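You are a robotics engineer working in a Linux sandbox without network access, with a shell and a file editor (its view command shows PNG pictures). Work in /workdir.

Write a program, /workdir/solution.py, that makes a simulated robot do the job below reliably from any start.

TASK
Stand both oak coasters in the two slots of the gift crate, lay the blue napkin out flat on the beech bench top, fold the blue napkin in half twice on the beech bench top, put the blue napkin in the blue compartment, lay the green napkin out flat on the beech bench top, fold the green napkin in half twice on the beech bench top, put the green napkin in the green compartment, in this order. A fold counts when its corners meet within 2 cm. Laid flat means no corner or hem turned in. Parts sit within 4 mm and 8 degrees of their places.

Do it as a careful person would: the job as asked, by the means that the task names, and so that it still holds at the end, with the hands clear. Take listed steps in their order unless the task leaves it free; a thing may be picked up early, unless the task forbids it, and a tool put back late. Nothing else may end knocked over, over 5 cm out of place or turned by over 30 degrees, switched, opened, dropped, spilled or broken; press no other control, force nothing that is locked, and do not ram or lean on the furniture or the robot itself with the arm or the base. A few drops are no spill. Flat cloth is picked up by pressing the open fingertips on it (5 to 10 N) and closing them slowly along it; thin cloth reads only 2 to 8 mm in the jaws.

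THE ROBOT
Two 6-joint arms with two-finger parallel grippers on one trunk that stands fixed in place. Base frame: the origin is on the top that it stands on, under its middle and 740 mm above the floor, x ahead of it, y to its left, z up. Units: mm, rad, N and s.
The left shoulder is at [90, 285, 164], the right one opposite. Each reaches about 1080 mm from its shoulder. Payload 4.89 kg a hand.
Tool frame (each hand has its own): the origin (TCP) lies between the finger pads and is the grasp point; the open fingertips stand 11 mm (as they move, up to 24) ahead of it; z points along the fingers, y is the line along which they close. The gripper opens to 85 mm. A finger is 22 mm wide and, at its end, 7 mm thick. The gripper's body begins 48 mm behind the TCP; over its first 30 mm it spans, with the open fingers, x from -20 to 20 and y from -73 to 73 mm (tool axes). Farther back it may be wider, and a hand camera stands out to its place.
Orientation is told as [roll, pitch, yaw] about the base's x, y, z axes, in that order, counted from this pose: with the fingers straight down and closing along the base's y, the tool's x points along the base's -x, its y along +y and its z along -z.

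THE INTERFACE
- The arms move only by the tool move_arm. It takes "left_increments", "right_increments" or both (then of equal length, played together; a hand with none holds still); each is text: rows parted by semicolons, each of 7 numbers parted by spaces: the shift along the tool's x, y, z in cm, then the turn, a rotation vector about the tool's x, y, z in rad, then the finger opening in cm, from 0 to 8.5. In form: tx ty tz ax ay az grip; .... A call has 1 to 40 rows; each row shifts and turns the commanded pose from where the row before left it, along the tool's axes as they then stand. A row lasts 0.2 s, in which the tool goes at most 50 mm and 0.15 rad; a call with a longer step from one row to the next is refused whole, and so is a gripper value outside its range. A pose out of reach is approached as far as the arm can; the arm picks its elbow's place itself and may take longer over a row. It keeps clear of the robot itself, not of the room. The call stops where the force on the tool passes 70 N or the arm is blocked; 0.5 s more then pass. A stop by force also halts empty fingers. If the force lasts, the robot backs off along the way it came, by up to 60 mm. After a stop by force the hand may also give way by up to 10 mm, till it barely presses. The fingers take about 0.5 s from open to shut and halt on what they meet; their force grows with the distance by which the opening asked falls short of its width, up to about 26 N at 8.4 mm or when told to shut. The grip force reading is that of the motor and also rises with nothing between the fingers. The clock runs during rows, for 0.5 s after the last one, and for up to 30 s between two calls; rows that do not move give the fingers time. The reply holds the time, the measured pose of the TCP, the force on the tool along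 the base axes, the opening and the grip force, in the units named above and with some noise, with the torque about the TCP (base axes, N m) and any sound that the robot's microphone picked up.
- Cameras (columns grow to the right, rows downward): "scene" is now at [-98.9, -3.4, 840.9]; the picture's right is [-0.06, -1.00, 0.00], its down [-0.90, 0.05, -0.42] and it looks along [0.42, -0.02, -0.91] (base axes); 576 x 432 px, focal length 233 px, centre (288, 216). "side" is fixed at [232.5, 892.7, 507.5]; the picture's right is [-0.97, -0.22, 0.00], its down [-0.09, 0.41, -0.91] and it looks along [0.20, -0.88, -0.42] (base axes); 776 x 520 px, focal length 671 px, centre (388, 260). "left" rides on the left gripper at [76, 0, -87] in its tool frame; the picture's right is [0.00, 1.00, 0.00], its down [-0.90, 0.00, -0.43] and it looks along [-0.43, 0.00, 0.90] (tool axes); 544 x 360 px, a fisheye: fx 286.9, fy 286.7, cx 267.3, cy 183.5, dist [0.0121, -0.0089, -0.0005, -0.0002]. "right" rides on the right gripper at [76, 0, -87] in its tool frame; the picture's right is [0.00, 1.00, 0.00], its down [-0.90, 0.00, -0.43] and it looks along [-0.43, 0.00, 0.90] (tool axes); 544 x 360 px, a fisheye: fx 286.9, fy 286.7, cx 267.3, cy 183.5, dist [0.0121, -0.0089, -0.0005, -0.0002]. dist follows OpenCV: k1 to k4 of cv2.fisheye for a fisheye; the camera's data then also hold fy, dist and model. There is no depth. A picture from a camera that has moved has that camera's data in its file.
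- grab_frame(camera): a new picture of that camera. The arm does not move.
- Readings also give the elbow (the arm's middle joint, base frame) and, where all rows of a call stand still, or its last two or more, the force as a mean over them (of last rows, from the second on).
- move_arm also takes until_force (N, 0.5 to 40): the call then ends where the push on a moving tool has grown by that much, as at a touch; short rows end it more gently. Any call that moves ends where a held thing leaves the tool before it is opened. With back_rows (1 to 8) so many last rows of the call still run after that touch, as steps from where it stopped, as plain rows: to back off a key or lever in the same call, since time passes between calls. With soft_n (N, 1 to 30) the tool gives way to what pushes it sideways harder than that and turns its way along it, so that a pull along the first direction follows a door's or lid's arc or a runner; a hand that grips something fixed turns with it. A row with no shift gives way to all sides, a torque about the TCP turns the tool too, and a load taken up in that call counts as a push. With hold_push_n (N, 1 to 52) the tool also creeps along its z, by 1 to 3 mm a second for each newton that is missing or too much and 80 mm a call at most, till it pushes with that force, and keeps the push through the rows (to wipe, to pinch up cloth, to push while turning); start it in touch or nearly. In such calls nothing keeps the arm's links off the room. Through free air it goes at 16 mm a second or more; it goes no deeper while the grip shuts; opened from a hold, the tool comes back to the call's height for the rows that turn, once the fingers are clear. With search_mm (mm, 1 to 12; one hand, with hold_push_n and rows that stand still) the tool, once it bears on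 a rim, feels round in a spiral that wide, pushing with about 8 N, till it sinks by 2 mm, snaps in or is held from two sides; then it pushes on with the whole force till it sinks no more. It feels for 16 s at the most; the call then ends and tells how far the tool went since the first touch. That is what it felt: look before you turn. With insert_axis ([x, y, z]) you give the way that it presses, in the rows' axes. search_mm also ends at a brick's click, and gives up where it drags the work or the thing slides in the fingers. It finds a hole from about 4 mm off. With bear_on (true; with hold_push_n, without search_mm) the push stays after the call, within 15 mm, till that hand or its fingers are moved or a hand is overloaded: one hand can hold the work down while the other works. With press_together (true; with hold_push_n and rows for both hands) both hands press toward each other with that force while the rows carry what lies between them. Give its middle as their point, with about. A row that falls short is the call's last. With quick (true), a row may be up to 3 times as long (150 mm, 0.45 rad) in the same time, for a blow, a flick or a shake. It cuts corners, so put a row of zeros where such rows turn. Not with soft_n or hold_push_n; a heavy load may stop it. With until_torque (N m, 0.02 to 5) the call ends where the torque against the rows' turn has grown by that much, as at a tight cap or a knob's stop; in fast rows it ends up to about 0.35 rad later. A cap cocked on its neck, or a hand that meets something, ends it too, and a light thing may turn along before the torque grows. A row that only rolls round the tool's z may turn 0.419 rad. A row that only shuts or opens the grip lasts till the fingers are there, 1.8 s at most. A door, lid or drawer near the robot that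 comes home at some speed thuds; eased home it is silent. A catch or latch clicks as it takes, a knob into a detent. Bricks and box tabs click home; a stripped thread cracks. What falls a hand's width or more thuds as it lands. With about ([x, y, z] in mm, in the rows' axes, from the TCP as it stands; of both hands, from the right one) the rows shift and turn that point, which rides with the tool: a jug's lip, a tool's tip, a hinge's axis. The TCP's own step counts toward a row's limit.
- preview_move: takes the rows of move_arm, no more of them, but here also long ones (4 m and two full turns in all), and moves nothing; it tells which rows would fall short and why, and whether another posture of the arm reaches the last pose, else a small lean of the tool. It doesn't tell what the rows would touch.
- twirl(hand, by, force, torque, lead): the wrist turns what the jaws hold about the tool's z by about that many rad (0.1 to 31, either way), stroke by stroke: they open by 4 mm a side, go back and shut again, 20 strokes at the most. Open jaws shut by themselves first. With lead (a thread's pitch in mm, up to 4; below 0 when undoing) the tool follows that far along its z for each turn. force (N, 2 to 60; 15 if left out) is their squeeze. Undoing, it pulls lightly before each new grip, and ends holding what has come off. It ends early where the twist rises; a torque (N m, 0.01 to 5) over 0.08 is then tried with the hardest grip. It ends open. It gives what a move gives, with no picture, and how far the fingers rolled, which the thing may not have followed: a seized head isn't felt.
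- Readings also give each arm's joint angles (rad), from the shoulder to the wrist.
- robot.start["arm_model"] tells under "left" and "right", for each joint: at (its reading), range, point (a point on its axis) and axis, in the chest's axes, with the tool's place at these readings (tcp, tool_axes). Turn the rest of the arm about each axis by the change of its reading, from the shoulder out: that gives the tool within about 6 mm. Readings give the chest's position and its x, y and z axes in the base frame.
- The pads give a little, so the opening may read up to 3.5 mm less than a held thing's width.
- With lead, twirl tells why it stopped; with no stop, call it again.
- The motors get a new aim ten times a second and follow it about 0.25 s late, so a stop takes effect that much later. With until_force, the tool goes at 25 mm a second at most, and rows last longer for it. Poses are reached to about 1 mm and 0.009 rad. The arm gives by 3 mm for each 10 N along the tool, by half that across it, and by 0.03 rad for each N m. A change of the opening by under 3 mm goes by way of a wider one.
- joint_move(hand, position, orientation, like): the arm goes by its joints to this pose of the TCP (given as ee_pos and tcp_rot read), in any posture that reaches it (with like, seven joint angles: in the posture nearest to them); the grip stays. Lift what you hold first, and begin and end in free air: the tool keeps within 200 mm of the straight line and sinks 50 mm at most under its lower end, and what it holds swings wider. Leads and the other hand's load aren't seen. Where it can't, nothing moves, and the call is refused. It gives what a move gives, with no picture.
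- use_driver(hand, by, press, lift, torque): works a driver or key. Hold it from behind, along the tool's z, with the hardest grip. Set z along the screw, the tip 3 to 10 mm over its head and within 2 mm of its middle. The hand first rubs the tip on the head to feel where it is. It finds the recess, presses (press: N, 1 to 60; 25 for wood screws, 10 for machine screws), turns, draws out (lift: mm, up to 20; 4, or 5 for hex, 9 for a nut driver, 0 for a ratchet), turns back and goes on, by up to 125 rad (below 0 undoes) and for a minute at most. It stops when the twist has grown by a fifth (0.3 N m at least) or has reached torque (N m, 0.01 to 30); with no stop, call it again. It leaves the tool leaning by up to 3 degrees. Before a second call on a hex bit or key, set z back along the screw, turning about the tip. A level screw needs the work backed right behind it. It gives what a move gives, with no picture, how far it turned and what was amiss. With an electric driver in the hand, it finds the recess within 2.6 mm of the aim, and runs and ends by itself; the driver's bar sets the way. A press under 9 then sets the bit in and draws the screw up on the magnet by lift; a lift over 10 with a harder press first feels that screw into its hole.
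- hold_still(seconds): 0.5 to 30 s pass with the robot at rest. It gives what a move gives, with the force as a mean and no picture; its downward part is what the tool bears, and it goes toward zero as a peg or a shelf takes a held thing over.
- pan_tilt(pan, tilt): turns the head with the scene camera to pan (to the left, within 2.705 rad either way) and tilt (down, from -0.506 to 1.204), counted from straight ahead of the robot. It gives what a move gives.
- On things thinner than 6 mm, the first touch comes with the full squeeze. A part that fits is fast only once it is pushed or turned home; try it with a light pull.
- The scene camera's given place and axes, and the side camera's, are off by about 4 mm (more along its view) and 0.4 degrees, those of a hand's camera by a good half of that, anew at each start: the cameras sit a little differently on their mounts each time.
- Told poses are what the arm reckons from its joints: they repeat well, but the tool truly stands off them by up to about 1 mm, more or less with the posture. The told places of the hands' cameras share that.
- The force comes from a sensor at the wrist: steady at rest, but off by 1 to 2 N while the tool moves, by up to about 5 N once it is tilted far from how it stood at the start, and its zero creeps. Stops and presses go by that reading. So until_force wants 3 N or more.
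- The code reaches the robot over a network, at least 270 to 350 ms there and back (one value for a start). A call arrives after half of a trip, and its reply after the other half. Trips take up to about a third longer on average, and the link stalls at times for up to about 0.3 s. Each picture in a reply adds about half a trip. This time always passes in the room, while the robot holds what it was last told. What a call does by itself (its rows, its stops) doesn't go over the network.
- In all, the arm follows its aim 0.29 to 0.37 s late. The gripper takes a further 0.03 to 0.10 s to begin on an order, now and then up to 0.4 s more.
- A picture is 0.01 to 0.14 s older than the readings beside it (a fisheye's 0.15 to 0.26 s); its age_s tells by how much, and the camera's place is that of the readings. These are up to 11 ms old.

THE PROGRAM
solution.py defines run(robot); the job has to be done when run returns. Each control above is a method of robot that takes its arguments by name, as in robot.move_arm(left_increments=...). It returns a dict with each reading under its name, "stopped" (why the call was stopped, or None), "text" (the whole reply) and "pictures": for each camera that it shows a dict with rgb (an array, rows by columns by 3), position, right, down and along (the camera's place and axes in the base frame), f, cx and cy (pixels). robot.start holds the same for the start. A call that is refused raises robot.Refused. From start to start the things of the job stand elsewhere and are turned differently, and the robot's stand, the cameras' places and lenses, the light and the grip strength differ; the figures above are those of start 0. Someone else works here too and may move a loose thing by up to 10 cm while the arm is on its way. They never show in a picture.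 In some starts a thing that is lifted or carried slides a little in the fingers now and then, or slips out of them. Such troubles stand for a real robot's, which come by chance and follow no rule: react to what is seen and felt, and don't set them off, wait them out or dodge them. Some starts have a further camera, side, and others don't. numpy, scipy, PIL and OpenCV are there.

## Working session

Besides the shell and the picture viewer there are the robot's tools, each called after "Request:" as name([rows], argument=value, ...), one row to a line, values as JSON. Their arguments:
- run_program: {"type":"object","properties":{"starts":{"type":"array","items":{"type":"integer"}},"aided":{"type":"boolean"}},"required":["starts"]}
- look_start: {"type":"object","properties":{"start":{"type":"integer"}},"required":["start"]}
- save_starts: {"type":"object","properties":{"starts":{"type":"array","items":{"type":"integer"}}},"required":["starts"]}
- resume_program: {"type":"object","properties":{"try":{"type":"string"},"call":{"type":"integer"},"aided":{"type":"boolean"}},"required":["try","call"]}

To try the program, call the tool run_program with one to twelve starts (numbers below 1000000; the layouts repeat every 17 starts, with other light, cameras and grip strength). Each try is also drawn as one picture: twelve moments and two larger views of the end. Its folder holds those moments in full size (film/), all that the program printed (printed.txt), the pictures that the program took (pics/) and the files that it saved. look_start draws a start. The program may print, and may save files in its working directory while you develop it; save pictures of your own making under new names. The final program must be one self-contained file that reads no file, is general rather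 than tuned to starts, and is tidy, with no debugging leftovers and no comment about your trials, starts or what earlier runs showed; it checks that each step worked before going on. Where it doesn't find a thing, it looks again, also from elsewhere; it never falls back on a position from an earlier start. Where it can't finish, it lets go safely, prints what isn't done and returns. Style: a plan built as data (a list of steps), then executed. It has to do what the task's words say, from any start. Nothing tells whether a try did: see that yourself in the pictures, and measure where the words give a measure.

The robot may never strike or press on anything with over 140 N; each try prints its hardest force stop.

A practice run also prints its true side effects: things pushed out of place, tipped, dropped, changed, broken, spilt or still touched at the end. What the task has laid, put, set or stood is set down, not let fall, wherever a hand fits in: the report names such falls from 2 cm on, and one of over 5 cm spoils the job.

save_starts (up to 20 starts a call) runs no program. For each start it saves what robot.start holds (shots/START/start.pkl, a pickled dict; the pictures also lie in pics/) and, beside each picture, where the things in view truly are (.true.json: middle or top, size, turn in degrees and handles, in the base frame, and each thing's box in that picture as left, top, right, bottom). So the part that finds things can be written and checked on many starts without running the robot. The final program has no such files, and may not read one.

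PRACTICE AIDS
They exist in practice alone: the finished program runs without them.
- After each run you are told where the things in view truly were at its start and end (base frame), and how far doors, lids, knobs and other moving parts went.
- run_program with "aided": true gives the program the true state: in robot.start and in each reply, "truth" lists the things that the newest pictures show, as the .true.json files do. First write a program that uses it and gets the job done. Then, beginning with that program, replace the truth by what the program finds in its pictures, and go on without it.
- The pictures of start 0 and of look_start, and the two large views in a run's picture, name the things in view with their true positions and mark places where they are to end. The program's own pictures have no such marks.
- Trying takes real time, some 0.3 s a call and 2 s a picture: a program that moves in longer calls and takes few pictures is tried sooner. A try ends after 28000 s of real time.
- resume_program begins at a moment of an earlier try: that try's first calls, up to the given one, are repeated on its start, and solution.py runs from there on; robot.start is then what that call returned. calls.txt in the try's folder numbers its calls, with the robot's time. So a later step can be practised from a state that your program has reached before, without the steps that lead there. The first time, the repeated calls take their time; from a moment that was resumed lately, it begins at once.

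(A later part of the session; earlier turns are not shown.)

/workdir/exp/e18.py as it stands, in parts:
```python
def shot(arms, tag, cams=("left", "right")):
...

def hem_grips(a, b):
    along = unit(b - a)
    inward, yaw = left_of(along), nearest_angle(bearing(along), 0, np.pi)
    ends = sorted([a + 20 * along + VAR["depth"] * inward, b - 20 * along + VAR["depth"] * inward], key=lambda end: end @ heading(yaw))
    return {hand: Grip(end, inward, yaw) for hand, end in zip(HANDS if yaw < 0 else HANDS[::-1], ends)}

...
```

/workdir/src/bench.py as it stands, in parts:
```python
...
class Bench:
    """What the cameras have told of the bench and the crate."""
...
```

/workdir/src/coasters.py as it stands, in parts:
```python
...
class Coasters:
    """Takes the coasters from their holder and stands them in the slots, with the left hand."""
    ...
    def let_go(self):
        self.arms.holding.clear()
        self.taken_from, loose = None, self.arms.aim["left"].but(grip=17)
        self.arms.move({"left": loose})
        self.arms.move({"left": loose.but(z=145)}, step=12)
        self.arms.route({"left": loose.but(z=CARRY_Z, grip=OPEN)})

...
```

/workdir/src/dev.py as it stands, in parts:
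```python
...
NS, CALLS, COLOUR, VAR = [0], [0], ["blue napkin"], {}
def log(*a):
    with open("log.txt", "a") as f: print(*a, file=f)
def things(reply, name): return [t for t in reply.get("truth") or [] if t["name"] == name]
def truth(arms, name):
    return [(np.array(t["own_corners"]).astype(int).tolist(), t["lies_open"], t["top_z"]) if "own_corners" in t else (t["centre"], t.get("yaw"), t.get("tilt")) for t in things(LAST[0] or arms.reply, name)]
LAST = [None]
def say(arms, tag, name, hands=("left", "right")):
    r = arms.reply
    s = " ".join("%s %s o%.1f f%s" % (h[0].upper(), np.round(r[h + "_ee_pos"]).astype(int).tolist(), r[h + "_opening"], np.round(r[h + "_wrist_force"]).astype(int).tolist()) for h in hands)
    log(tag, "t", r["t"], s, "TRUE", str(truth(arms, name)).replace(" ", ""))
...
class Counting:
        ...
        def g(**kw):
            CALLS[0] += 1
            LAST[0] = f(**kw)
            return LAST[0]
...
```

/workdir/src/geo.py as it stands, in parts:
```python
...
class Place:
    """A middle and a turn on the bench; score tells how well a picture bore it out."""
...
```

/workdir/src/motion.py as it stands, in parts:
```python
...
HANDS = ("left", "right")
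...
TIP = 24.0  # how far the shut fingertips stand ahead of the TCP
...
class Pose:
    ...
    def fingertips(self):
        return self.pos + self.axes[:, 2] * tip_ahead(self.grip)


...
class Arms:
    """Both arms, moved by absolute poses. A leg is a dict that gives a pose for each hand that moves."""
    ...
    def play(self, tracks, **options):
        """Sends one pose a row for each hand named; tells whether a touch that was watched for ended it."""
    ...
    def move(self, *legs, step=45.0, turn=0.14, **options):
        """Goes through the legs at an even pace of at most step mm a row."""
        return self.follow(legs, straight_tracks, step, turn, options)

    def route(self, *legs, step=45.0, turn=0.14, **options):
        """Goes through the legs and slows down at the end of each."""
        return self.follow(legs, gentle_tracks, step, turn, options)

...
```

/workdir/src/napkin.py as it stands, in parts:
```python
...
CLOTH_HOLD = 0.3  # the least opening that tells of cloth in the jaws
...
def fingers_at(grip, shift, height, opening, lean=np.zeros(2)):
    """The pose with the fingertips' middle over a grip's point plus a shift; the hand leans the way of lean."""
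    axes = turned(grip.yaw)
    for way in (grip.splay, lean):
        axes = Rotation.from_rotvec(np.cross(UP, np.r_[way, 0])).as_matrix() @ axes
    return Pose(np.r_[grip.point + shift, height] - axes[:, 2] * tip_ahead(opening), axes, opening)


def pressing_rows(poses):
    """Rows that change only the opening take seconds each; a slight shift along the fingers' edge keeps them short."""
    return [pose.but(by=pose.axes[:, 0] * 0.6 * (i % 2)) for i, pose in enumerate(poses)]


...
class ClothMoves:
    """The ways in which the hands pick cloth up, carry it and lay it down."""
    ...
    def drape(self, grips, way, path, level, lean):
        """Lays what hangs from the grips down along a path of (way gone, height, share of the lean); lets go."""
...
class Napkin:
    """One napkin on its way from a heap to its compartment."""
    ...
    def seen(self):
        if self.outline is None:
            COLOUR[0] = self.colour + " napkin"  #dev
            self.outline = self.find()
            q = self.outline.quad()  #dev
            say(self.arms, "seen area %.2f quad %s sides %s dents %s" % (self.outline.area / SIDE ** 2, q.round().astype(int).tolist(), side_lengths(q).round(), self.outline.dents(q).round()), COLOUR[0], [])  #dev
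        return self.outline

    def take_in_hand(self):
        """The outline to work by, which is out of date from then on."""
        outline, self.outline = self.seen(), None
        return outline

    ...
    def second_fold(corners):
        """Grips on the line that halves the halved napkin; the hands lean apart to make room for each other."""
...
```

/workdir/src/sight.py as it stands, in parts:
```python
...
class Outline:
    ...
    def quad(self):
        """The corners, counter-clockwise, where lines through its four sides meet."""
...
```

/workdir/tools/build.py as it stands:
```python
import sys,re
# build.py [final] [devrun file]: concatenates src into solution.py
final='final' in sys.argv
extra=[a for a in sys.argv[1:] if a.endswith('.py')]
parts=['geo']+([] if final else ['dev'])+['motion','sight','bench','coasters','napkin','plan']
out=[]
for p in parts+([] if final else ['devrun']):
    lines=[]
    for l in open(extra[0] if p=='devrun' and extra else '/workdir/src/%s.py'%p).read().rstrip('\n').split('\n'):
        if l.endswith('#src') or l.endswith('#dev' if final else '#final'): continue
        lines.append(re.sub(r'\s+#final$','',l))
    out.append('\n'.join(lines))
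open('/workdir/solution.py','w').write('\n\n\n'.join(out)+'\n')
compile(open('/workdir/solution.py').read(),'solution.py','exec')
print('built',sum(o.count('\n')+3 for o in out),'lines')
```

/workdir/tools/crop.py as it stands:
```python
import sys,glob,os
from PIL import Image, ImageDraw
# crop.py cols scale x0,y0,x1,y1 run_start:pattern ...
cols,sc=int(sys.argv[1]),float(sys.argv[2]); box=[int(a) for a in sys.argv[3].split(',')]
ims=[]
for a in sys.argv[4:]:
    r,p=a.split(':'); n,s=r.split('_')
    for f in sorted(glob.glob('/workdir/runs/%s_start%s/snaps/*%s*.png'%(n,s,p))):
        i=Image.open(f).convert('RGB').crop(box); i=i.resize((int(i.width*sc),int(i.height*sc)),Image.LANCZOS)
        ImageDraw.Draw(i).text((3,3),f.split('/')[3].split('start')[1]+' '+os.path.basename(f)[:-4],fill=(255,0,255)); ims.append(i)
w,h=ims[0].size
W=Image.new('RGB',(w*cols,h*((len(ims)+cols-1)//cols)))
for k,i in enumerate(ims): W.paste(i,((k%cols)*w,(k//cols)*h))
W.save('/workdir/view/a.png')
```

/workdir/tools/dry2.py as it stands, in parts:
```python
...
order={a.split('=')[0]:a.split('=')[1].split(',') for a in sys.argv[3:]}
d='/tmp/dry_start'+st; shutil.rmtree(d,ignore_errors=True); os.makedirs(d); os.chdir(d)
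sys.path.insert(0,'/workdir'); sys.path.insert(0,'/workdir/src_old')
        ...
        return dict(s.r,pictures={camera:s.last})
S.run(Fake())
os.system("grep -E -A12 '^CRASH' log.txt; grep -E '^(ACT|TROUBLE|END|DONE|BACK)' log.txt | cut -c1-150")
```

View /workdir/view/a.png

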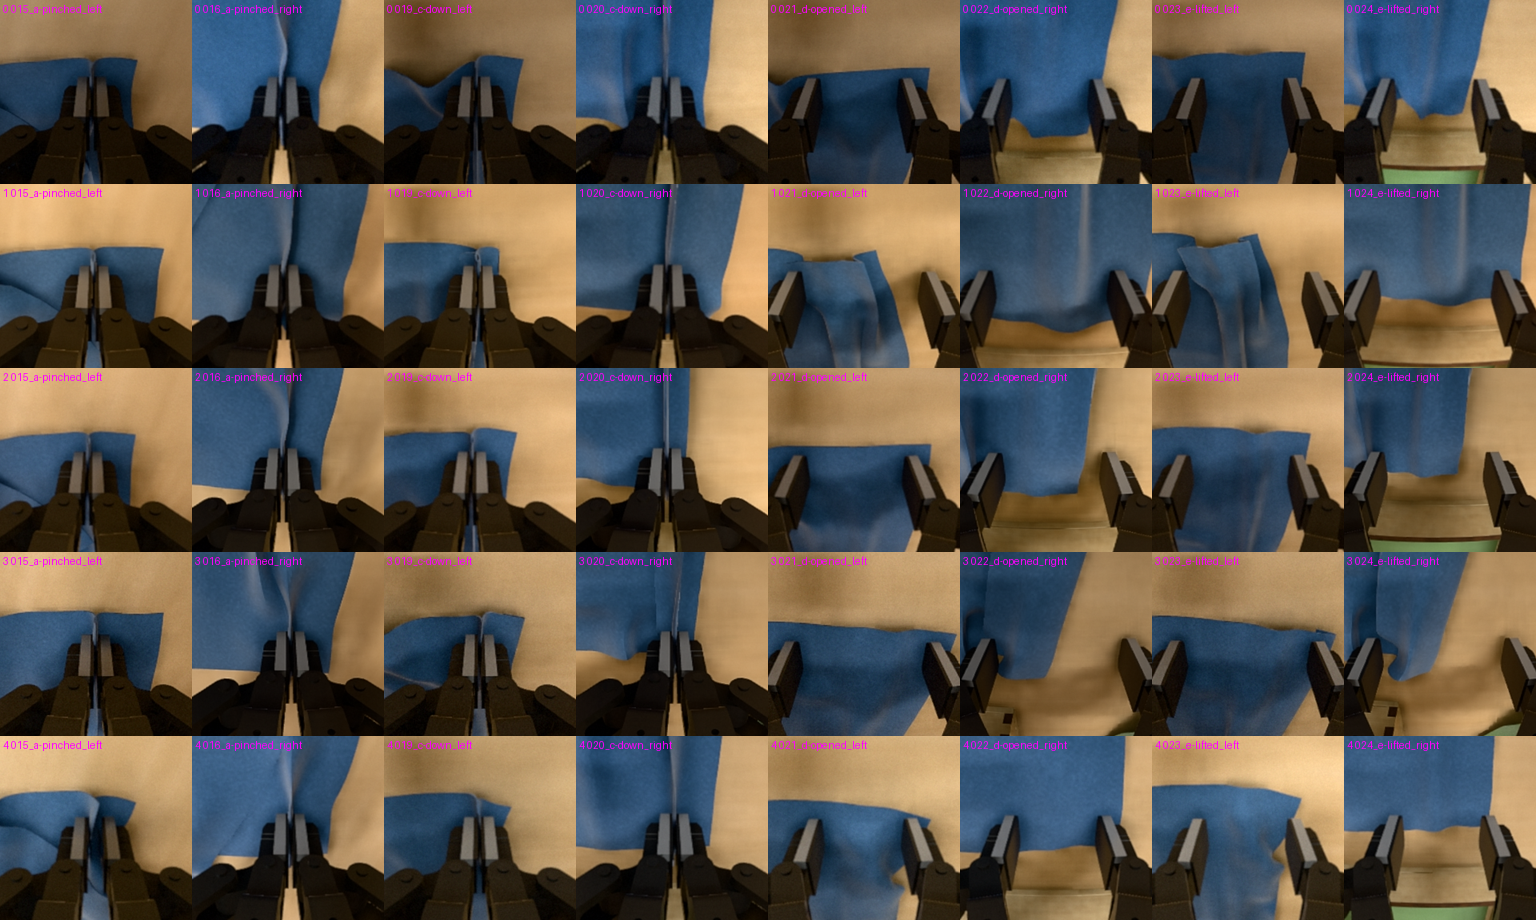

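```bash
cd /workdir
python3 tools/looks.py '018_*' lookat_ 1 3 1.25 6
```

```text
(1536, 1536)
```

View /workdir/view/a.png

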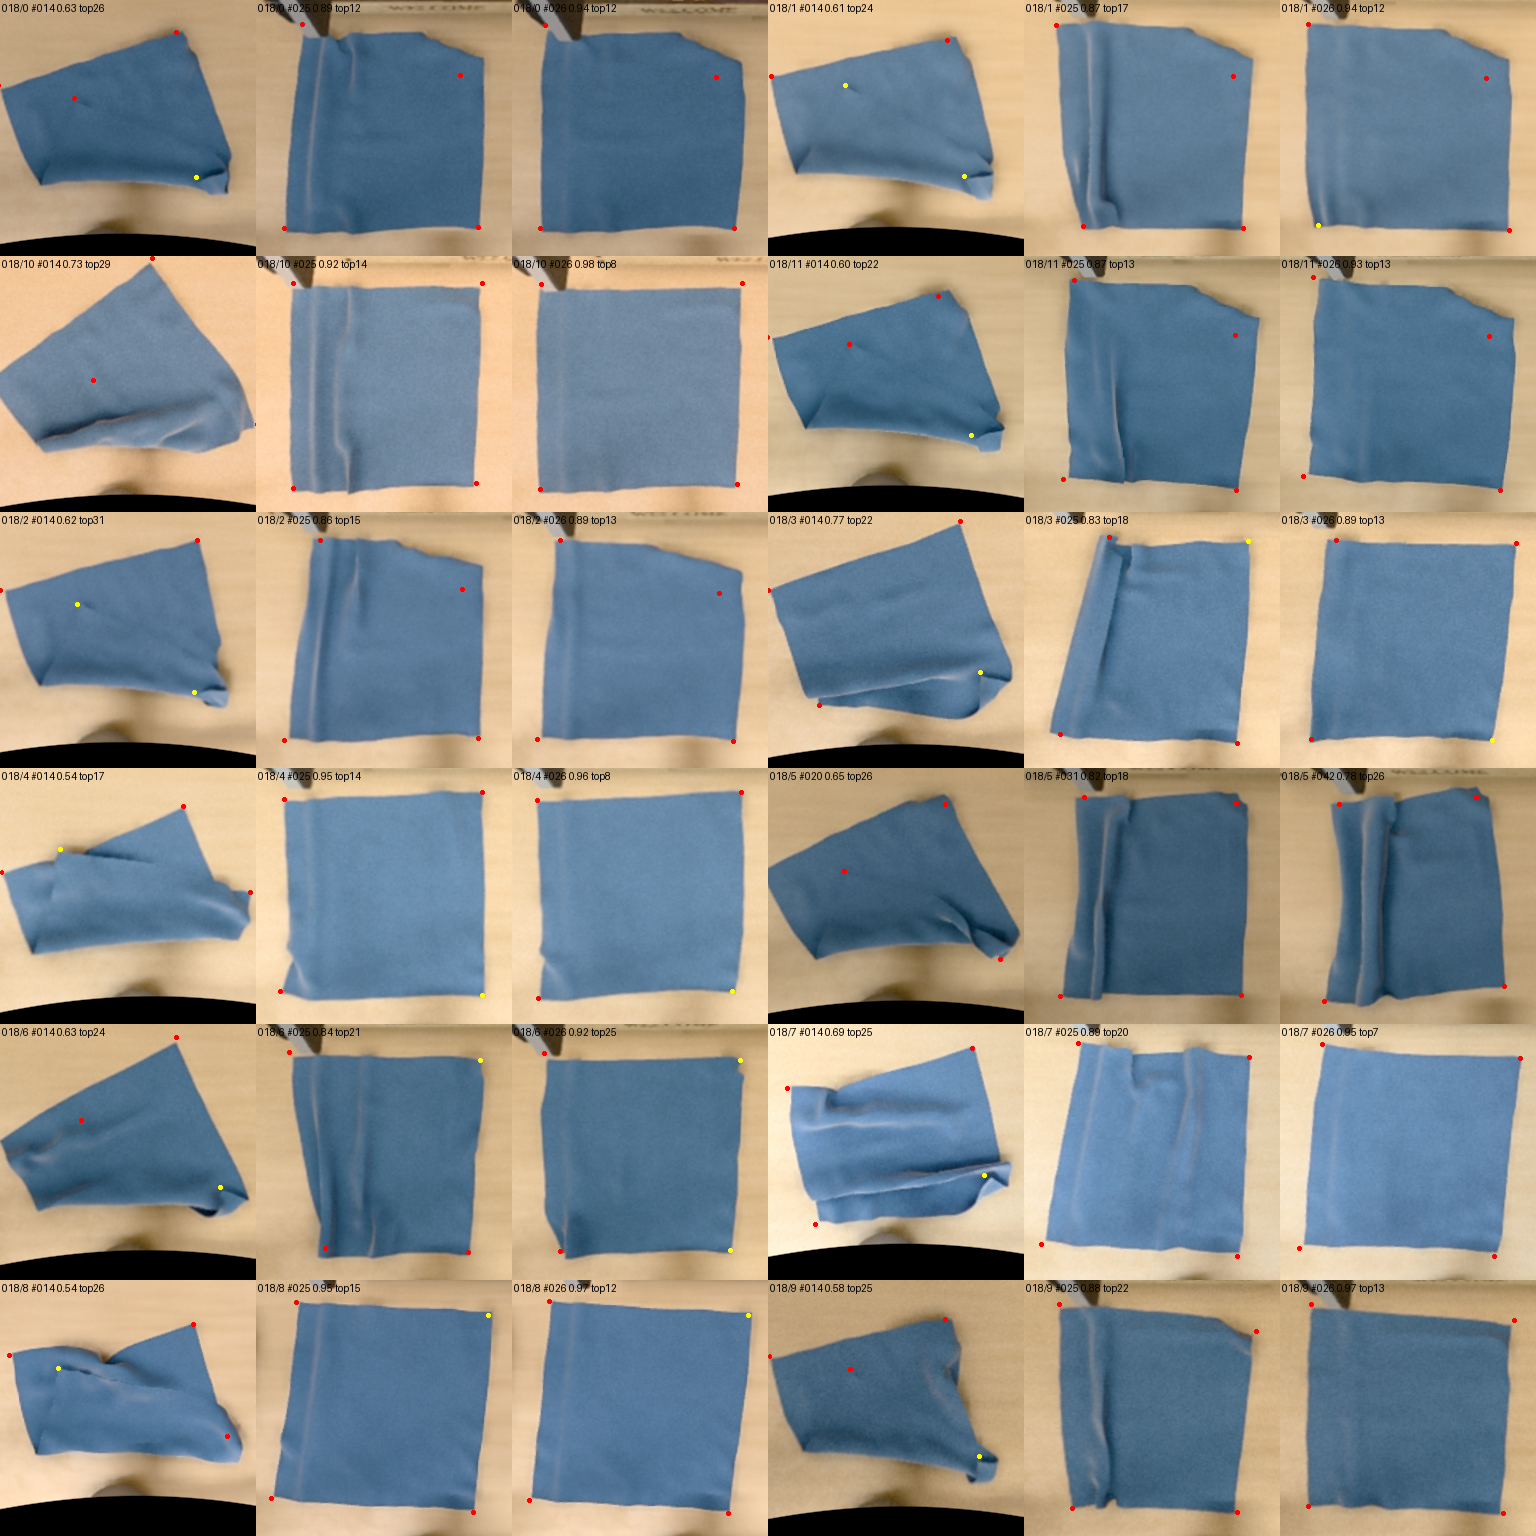

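```bash
cd /workdir
python3 tools/looks.py '018_start[0146789]*' lookat_ 4 2 1.0 4 ; for s in 7 8 4 10; do grep -A8 "ACT fold again" runs/018_start$s/log.txt | grep -E "pinched|lifted|down|seen" | sed 's/f\[[^]]*\]//g; s/quad.*TRUE/ /' | cut -c1-200; done
```

```text
(1280, 1600)
pinched t 228.0 L [220, 42, 27] o2.9  R [213, -42, 27] o2.3  TRUE [([[112,65,1],[108,68,2],[324,51,2],[335,48,1]],0.43,23.0)]
lifted t 232.9 L [153, 48, 162] o2.9  R [146, -36, 162] o2.3  TRUE [([[150,64,24],[143,61,26],[161,72,37],[151,64,21]],0.1,156.0)]
down t 237.8 L [312, 35, 32] o2.9  R [305, -50, 32] o2.3  TRUE [([[192,66,1],[192,68,3],[213,73,1],[194,66,1]],0.24,28.0)]
seen area 0.26   [([[191,66,1],[192,68,3],[213,74,1],[193,66,1]],0.26,19.0)]
pinched t 260.1 R [272, 0, 26] o6.0  TRUE [([[180,66,1],[182,67,4],[200,74,1],[181,67,1]],0.23,27.0)]
down t 271.6 R [515, -135, 41] o2.3  TRUE [([[420,-90,7],[422,-83,12],[435,-78,7],[430,-79,8]],0.21,43.0)]
pinched t 216.7 L [216, 40, 27] o2.8  R [204, -44, 26] o2.4  TRUE [([[120,72,1],[120,72,4],[320,44,2],[327,42,1]],0.41,27.0)]
lifted t 221.4 L [155, 48, 161] o2.8  R [144, -37, 162] o2.4  TRUE [([[155,66,38],[151,65,38],[173,64,39],[154,53,14]],0.08,162.0)]
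down t 226.2 L [313, 26, 32] o2.8  R [302, -58, 31] o2.4  TRUE [([[207,62,3],[205,59,4],[218,65,1],[187,54,4]],0.24,32.0)]
seen area 0.26   [([[206,62,3],[204,58,4],[218,65,1],[187,53,4]],0.26,26.0)]
pinched t 247.3 R [289, -12, 26] o9.2  TRUE [([[189,47,3],[190,44,4],[198,52,1],[169,35,5]],0.24,29.0)]
down t 258.8 R [513, -233, 40] o8.0  TRUE [([[421,-194,7],[403,-206,8],[455,-192,7],[413,-203,7]],0.21,40.0)]
pinched t 230.8 L [222, 40, 28] o2.4  R [224, -44, 27] o2.4  TRUE [([[124,70,1],[122,73,4],[324,55,2],[342,39,1]],0.42,21.0)]
lifted t 235.5 L [149, 40, 161] o1.9  R [150, -45, 162] o2.4  TRUE [([[164,11,1],[149,59,28],[170,57,43],[178,9,1]],0.13,153.0)]
down t 240.2 L [308, 41, 31] o1.9  R [310, -43, 33] o2.4  TRUE [([[172,9,1],[193,67,1],[225,64,1],[184,9,1]],0.28,28.0)]
seen area 0.28   [([[172,10,1],[193,70,1],[226,66,1],[184,10,1]],0.29,29.0)]
pinched t 261.2 R [277, -6, 25] o1.9  TRUE [([[168,6,1],[194,64,1],[222,65,1],[179,6,1]],0.24,35.0)]
down t 272.3 R [515, -133, 40] o1.9  TRUE [([[353,-121,38],[417,-96,11],[435,-77,7],[461,-168,7]],0.26,58.0)]
pinched t 253.6 L [231, 40, 27] o7.9  R [229, -42, 27] o2.4  TRUE [([[336,53,2],[115,50,2],[117,51,1],[349,47,2]],0.44,22.0)]
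lifted t 258.4 L [152, 43, 163] o7.6  R [148, -41, 162] o2.4  TRUE [([[158,68,36],[130,42,24],[148,5,1],[157,26,1]],0.1,155.0)]
down t 263.2 L [310, 39, 32] o7.6  R [308, -45, 32] o2.4  TRUE [([[201,67,4],[186,47,18],[167,9,16],[192,31,1]],0.27,26.0)]
seen area 0.28   [([[201,67,4],[185,47,17],[166,9,16],[192,31,1]],0.28,24.0)]
pinched t 285.4 R [282, -1, 26] o6.8  TRUE [([[191,66,4],[176,45,14],[156,8,13],[190,29,1]],0.26,25.0)]
down t 297.2 R [515, -234, 41] o1.9  TRUE [([[450,-196,7],[409,-193,18],[409,-229,8],[432,-211,7]],0.21,45.0)]
```

View /workdir/view/a.png

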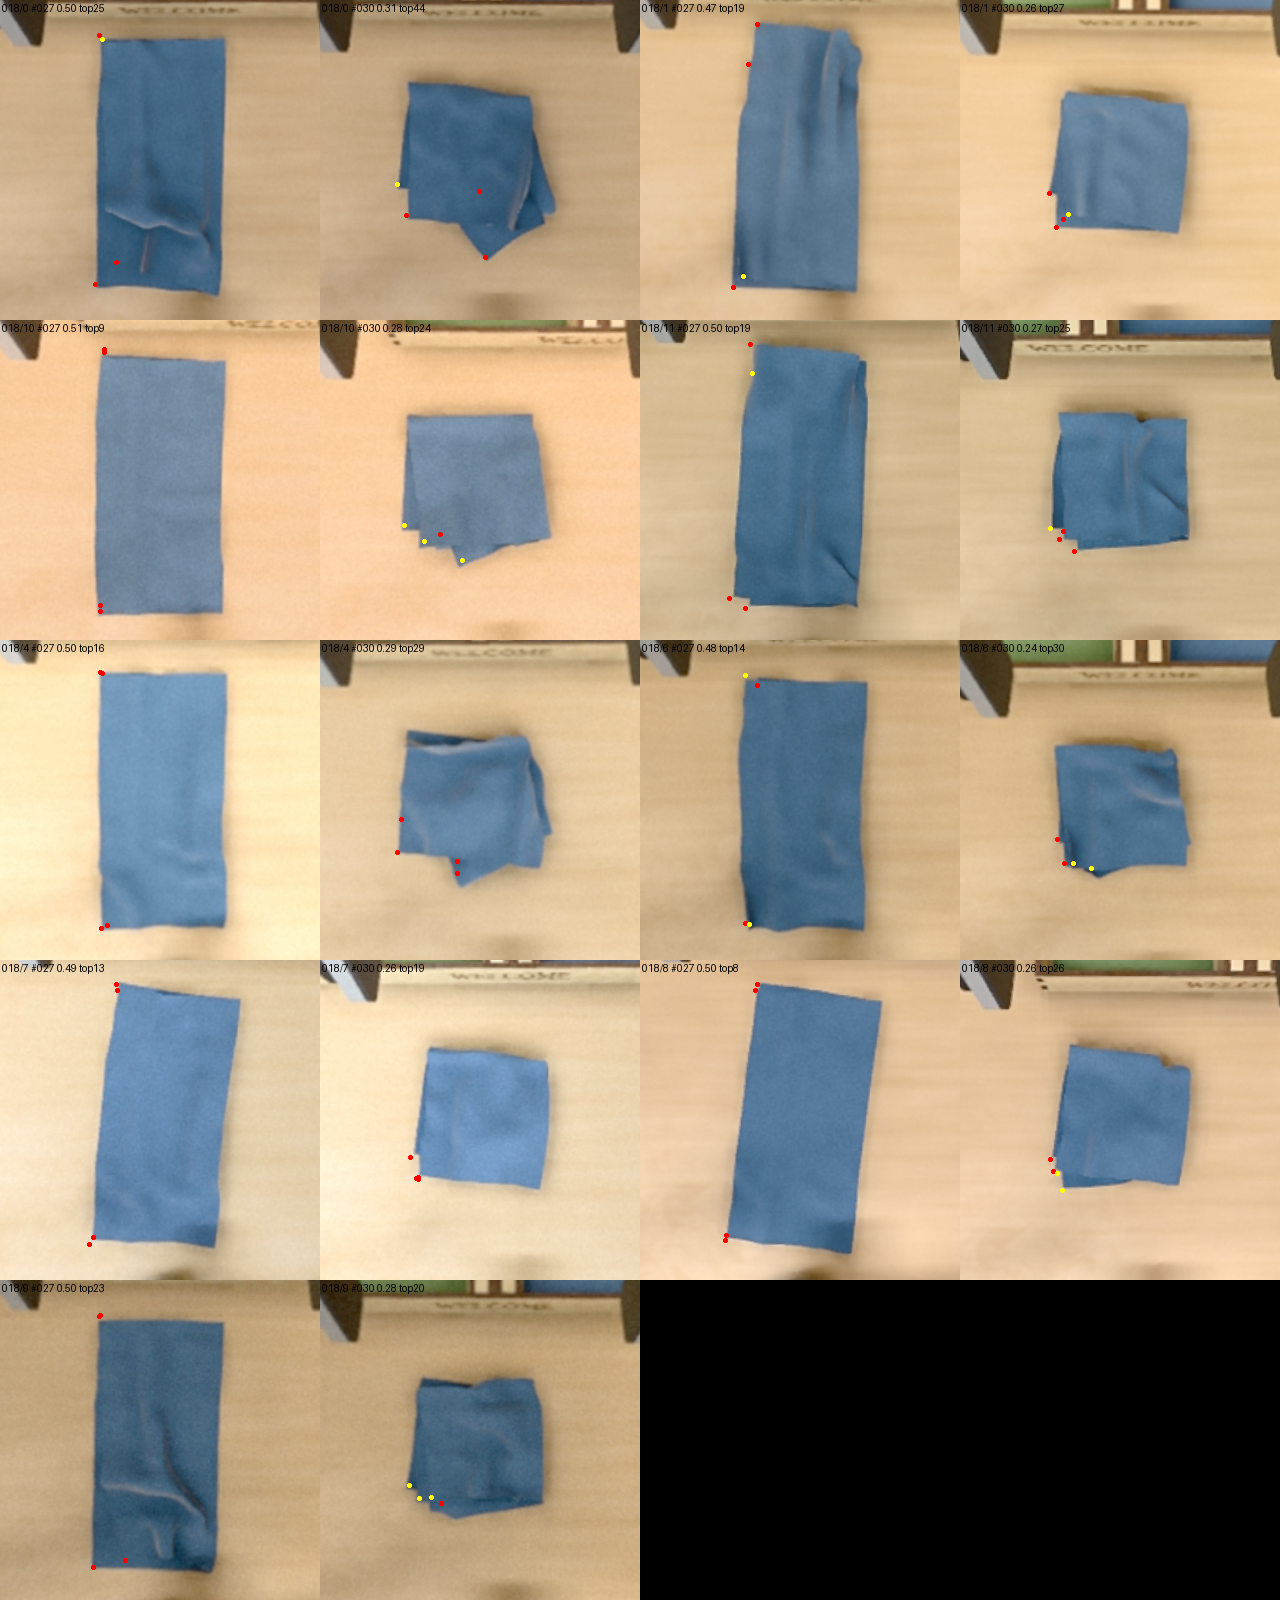

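```bash
cd /workdir; python3 tools/crop.py 5 1.6 175,120,365,300 018_4:f-*left 018_7:f-*left 018_8:f-*left 018_10:f-*left 018_11:f-*left  018_4:f-*right 018_7:f-*right 018_8:f-*right 018_10:f-*right 018_11:f-*right; python3 -c "
from PIL import Image; import numpy as np
i=np.array(Image.open('/workdir/view/a.png')).astype(float); Image.fromarray((255*(i/255)**0.6).astype('uint8')).save('/workdir/view/a.png')"
```

```text
(no output)
```

View /workdir/view/a.png

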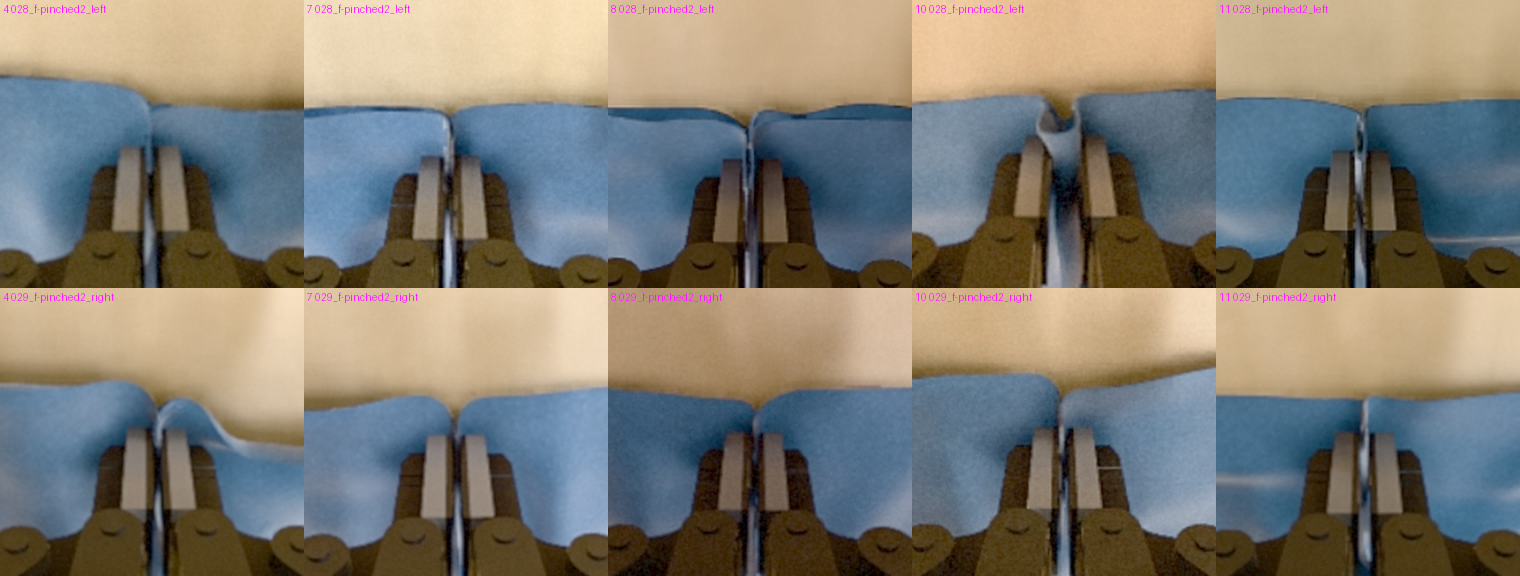

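```bash
cd /workdir; python3 - <<'EOF'
s=open('exp/e18.py').read()
open('exp/common.py','w').write(s[:s.index('def hem_grips')]+'''
def run_no(): return int(os.getcwd().split("/")[-1].split("_")[0])
def true_open(arms):
    t = truth(arms, COLOUR[0]); return t[0][1] if t else 0
def setup(robot, resumed=False):
    arms = Arms(robot); bench = Bench(arms); moves = ClothMoves(bench); coasters = Coasters(bench)
    nap = Napkin(moves, "blue")
    if resumed:
        LAST[0] = robot.start
        c = things(robot.start, "plywood gift crate")[0]
        bench.crate = Place(c["centre"][:2], 0.0); nap.handled = True
    def act(text, f, look=True):
        log("ACT", text, "napkin t", arms.reply["t"], "call", CALLS[0])
        try: f()
        except (Trouble, robot.Refused) as e:
            log("TROUBLE", e); let_go(arms, coasters, moves)
        nap.outline = None
        if look: nap.seen()
    return arms, bench, moves, nap, act
''')
b=open('tools/build.py').read()
b=b.replace("extra=[a for a in sys.argv[1:] if a.endswith('.py')]","extra=[a for a in sys.argv[1:] if a.endswith('.py')]\ndef source(p): return open('/workdir/exp/common.py').read()+open(extra[0]).read() if p=='devrun' and extra else open('/workdir/src/%s.py'%p).read()")
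b=b.replace("open(extra[0] if p=='devrun' and extra else '/workdir/src/%s.py'%p).read()","source(p)")
open('tools/build.py','w').write(b)
EOF
cat > exp/e19.py <<'EOF'
def fold2(nap, opening, press_r, press_l, zl, together=False):
    arms, moves = nap.arms, nap.moves
    grips = nap.second_fold(nap.take_in_hand().quad())
    def at(hand, z, gap=opening): return fingers_at(grips[hand], 0, z, gap)
    arms.route(*[{hand: at(hand, z) for hand in grips} for z in (125, 22)])
    arms.move({"right": at("right", 8), "left": at("left", 8 if press_l else zl)}, step=5, until_force=8)
    gaps = list(np.linspace(opening, 0, 11)) + [0, 0]
    def close(hands, press):
        rows = {h: pressing_rows([at(h, arms.aim[h].fingertips()[2], g) for g in [opening] * (6 if press else 1) + gaps]) for h in hands}
        arms.play(rows, **(dict(hold_push_n=press) if press else {}))
    if together: close(HANDS, press_r)
    else:
        close(["right"], press_r); say(arms, "half", COLOUR[0]); shot(arms, "f-half", ["left"])
        close(["left"], press_l)
    say(arms, "pinched", COLOUR[0]); shot(arms, "g-pinched", ["left"])
    arms.holding = {h: CLOTH_HOLD for h in HANDS}
    hang = 125 - opening / 2
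    end = np.array([300.0, 0.0]); way = grips["left"].inward
    start = (sum(g.point for g in grips.values()) / 2 - end) @ way
    ends = {h: g._replace(point=g.point - way * start) for h, g in grips.items()}
    arms.route(*[{h: fingers_at(g, way * gone, z, 0) for h, g in ends.items()} for gone, z in ((start, hang + 30), (-150, hang + 35))], step=20)
    say(arms, "lifted", COLOUR[0])
    moves.drape(ends, way, [(-140, hang + 15, 0), (-100, hang - 5, 0.33), (-30, 30, 1)], 4.0, 0.4)

def run(robot):
    robot = Counting(robot); arms, bench, moves, nap, act = setup(robot, True)
    v = [dict(opening=70, press_r=6, press_l=0, zl=7), dict(opening=70, press_r=6, press_l=0, zl=7), dict(opening=70, press_r=6, press_l=0, zl=7)][(run_no() - 19) % 3]
    log(v)
    try: act("fold again", lambda: fold2(nap, **v))
    except Exception: log("CRASH", traceback.format_exc()[-900:]); print("crash")
EOF
python3 tools/build.py exp/e19.py; cat >> tools/dry2.py <<'EOF'
EOF
sed -i "s|^S.run(Fake())|F=Fake()\nif 'first' in order: F.start=dict(F.start,truth=load(find(order['first'][0]))['truth'])\nS.run(F)|; s|d='/tmp/dry_start'+st|d='/tmp/%s_start%s'%(os.environ.get('N','19'),st)|" tools/dry2.py; python3 tools/dry2.py 1 018_start8 lookat=27,30 first=27; sed -n 85,90p runs/018_start8/calls.txt | cut -c1-150
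```

```text
built 1415 lines
ACT fold again napkin t 0.0 call 0
85 201.9 s move_arm
86 204.6 s move_arm
87 204.9 s grab_frame
88 209.7 s move_arm
89 211.3 s move_arm
90 216.7 s move_arm
```

Request:
resume_program(try="018_start8", call=87, aided=true)

```text
start 8: the program ran to its end; ended at 246 s after 14 calls; force stops 0; side effects: none; picture: runs/019_start8/film.png
truly, at the start (base frame, mm): oak coaster middle [510.0, 307.0, 53.0], turned 0.0 degrees; oak coaster middle [510.0, 363.0, 53.0], turned 0.0 degrees; blue napkin middle [455.0, -378.0, 21.0], its own corners [[453.0, -402.0, 1.0], [529.0, -397.0, 2.0], [520.0, -364.0, 9.0], [360.0, -345.0, 1.0]], 23% lying open; beech bench top top [325.0, -125.0, 0.0], turned -90.0 degrees; blue compartment top [475.0, -233.0, 6.0], turned 0.0 degrees; green napkin middle [479.0, 170.0, 22.0], its own corners [[479.0, 156.0, 2.0], [544.0, 190.0, 21.0], [539.0, 153.0, 41.0], [401.0, 160.0, 3.0]], 17% lying open; green compartment top [475.0, -17.0, 6.0], turned 0.0 degrees; light switch rocker middle [735.0, 200.0, 403.0], turned to 7.0 degrees (shut -7.0, open 7.0); folded teal t-shirt middle [522.0, -616.0, 30.0], turned -89.0 degrees; folded teal t-shirt middle [525.0, -614.0, 10.0], turned -91.0 degrees; plywood gift crate middle [475.0, -125.0, 18.0], turned 0.0 degrees; red t-shirt middle [270.0, -551.0, 34.0], its own corners (two of the hem, then the upper outer ends) [[357.0, -586.0, 2.0], [258.0, -459.0, 2.0], [233.0, -534.0, 1.0], [309.0, -637.0, 1.0]], the middle of its top edge [200.0, -597.0, 10.0], 21% lying open; coaster holder middle [510.0, 335.0, 12.0], turned 0.0 degrees
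truly, at the end (base frame, mm): oak coaster middle [510.0, 307.0, 53.0], turned 0.0 degrees; oak coaster middle [510.0, 363.0, 53.0], turned 0.0 degrees; blue napkin middle [254.0, -11.0, 4.0], its own corners [[186.0, 48.0, 3.0], [190.0, 47.0, 5.0], [205.0, 44.0, 1.0], [186.0, 42.0, 1.0]], 26% lying open; beech bench top top [325.0, -125.0, 0.0], turned -90.0 degrees; blue compartment top [475.0, -233.0, 6.0], turned 0.0 degrees; green napkin middle [479.0, 170.0, 22.0], its own corners [[479.0, 156.0, 2.0], [544.0, 190.0, 21.0], [539.0, 153.0, 41.0], [401.0, 160.0, 3.0]], 17% lying open; green compartment top [475.0, -17.0, 6.0], turned 0.0 degrees; plywood gift crate middle [475.0, -125.0, 18.0], turned 0.0 degrees; red t-shirt middle [270.0, -551.0, 34.0], its own corners (two of the hem, then the upper outer ends) [[357.0, -586.0, 2.0], [258.0, -459.0, 2.0], [233.0, -534.0, 1.0], [309.0, -637.0, 1.0]], the middle of its top edge [200.0, -597.0, 10.0], 21% lying open; yellow t-shirt middle [270.0, 300.0, 33.0], its own corners (two of the hem, then the upper outer ends) [[306.0, 387.0, 2.0], [179.0, 286.0, 2.0], [253.0, 263.0, 1.0], [357.0, 339.0, 1.0]], the middle of its top edge [317.0, 230.0, 10.0], 21% lying open
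truly, parts that move: light switch rocker turns from -7 (shut) to 7 (open) degrees: 7 at the start, 7 to 7 on the way, 7 at the end
```

Request:
resume_program(try="018_start10", call=87, aided=true)

```text
start 10: the program ran to its end; ended at 297 s after 14 calls; force stops 0; side effects: none; picture: runs/020_start10/film.png
truly, at the start (base frame, mm): oak coaster middle [592.0, 317.0, 53.0], turned -8.0 degrees; oak coaster middle [600.0, 372.0, 53.0], turned -8.0 degrees; blue napkin middle [455.0, -379.0, 21.0], its own corners [[453.0, -402.0, 1.0], [528.0, -397.0, 2.0], [520.0, -364.0, 9.0], [360.0, -345.0, 1.0]], 23% lying open; beech bench top top [325.0, -125.0, 0.0], turned -90.0 degrees; blue compartment top [475.0, -233.0, 6.0], turned 0.0 degrees; green napkin middle [494.0, 185.0, 22.0], its own corners [[496.0, 163.0, 4.0], [580.0, 159.0, 1.0], [552.0, 153.0, 52.0], [403.0, 256.0, 1.0]], 22% lying open; green compartment top [475.0, -17.0, 6.0], turned 0.0 degrees; light switch rocker middle [736.0, 200.0, 403.0], turned to 7.0 degrees (shut -7.0, open 7.0); plywood gift crate middle [475.0, -125.0, 18.0], turned 0.0 degrees; coaster holder middle [596.0, 344.0, 12.0], turned -8.0 degrees; yellow t-shirt middle [271.0, 300.0, 33.0], its own corners (two of the hem, then the upper outer ends) [[306.0, 387.0, 2.0], [179.0, 286.0, 2.0], [253.0, 263.0, 1.0], [357.0, 339.0, 1.0]], the middle of its top edge [317.0, 229.0, 10.0], 21% lying open
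truly, at the end (base frame, mm): oak coaster middle [592.0, 317.0, 53.0], turned -8.0 degrees; oak coaster middle [600.0, 372.0, 53.0], turned -8.0 degrees; blue napkin middle [257.0, -4.0, 3.0], its own corners [[187.0, 53.0, 4.0], [198.0, 39.0, 7.0], [196.0, 44.0, 7.0], [173.0, 44.0, 1.0]], 29% lying open; beech bench top top [325.0, -125.0, 0.0], turned -90.0 degrees; blue compartment top [475.0, -233.0, 6.0], turned 0.0 degrees; green napkin middle [494.0, 185.0, 22.0], its own corners [[496.0, 163.0, 4.0], [580.0, 159.0, 1.0], [552.0, 153.0, 52.0], [403.0, 256.0, 1.0]], 22% lying open; green compartment top [475.0, -17.0, 6.0], turned 0.0 degrees; plywood gift crate middle [475.0, -125.0, 18.0], turned 0.0 degrees; red t-shirt middle [270.0, -551.0, 34.0], its own corners (two of the hem, then the upper outer ends) [[357.0, -586.0, 2.0], [258.0, -459.0, 2.0], [233.0, -534.0, 1.0], [309.0, -637.0, 1.0]], the middle of its top edge [200.0, -597.0, 10.0], 21% lying open; yellow t-shirt middle [271.0, 300.0, 33.0], its own corners (two of the hem, then the upper outer ends) [[306.0, 387.0, 2.0], [179.0, 286.0, 2.0], [253.0, 263.0, 1.0], [357.0, 339.0, 1.0]], the middle of its top edge [317.0, 229.0, 10.0], 21% lying open
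truly, parts that move: light switch rocker turns from -7 (shut) to 7 (open) degrees: 7 at the start, 7 to 7 on the way, 7 at the end
```

```bash
cd /workdir; ls runs | tail -3; for d in runs/019* runs/02*; do echo $d; grep -E "half|pinched|lifted|down|seen|CRASH|TROUB|ASTRAY" $d/log.txt | sed 's/ f\[[^]]*\]//g; s/quad.*sides/ /' | cut -c1-200; done
```

```text
018_start9
019_start8
020_start10
runs/019_start8
seen area 0.50   [250. 123. 258. 123.] dents [1. 4. 4. 3.] t 206.6  TRUE [([[97,75,1],[92,76,3],[342,46,1],[348,44,1]],0.5,8.0)]
half t 218.5 L [220, 38, 23] o70.8 R [209, -45, 27] o2.8 TRUE [([[98,47,1],[94,45,3],[329,17,2],[338,18,1]],0.43,27.0)]
pinched t 228.2 L [220, 39, 31] o2.8 R [209, -45, 27] o2.8 TRUE [([[106,56,1],[107,57,4],[323,27,2],[334,23,1]],0.41,27.0)]
lifted t 232.2 L [155, 48, 148] o2.8 R [144, -36, 146] o2.8 TRUE [([[149,51,5],[139,54,12],[172,43,15],[150,44,3]],0.08,146.0)]
down t 236.5 L [312, 26, 34] o2.8 R [302, -56, 32] o2.8 TRUE [([[187,48,3],[190,47,5],[205,44,1],[186,42,1]],0.24,33.0)]
seen area 0.26   [131. 128. 122. 129.] dents [8. 8. 4. 4.] t 245.5  TRUE [([[186,48,3],[190,47,5],[205,44,1],[186,42,1]],0.26,14.0)]
runs/020_start10
seen area 0.49   [247. 123. 257. 122.] dents [1. 5. 5. 5.] t 243.3  TRUE [([[358,56,3],[99,60,2],[105,60,1],[361,56,2]],0.51,9.0)]
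half t 260.0 L [226, 40, 24] o70.3 R [224, -42, 26] o6.0 TRUE [([[350,28,4],[107,33,2],[111,35,1],[355,30,2]],0.43,27.0)]
pinched t 279.0 L [226, 42, 32] o8.8 R [224, -42, 27] o6.0 TRUE [([[344,36,3],[122,51,2],[123,50,1],[354,30,2]],0.41,27.0)]
lifted t 283.0 L [151, 44, 149] o8.8 R [149, -40, 148] o6.0 TRUE [([[164,53,7],[143,37,22],[147,48,18],[171,48,1]],0.08,148.0)]
down t 287.4 L [310, 40, 35] o8.8 R [308, -43, 33] o2.9 TRUE [([[188,53,3],[198,39,7],[197,44,7],[173,44,1]],0.26,34.0)]
seen area 0.28   [133. 135. 122. 141.] dents [10. 10.  3.  9.] t 296.5  TRUE [([[187,53,4],[198,39,7],[196,44,7],[173,44,1]],0.29,14.0)]
```

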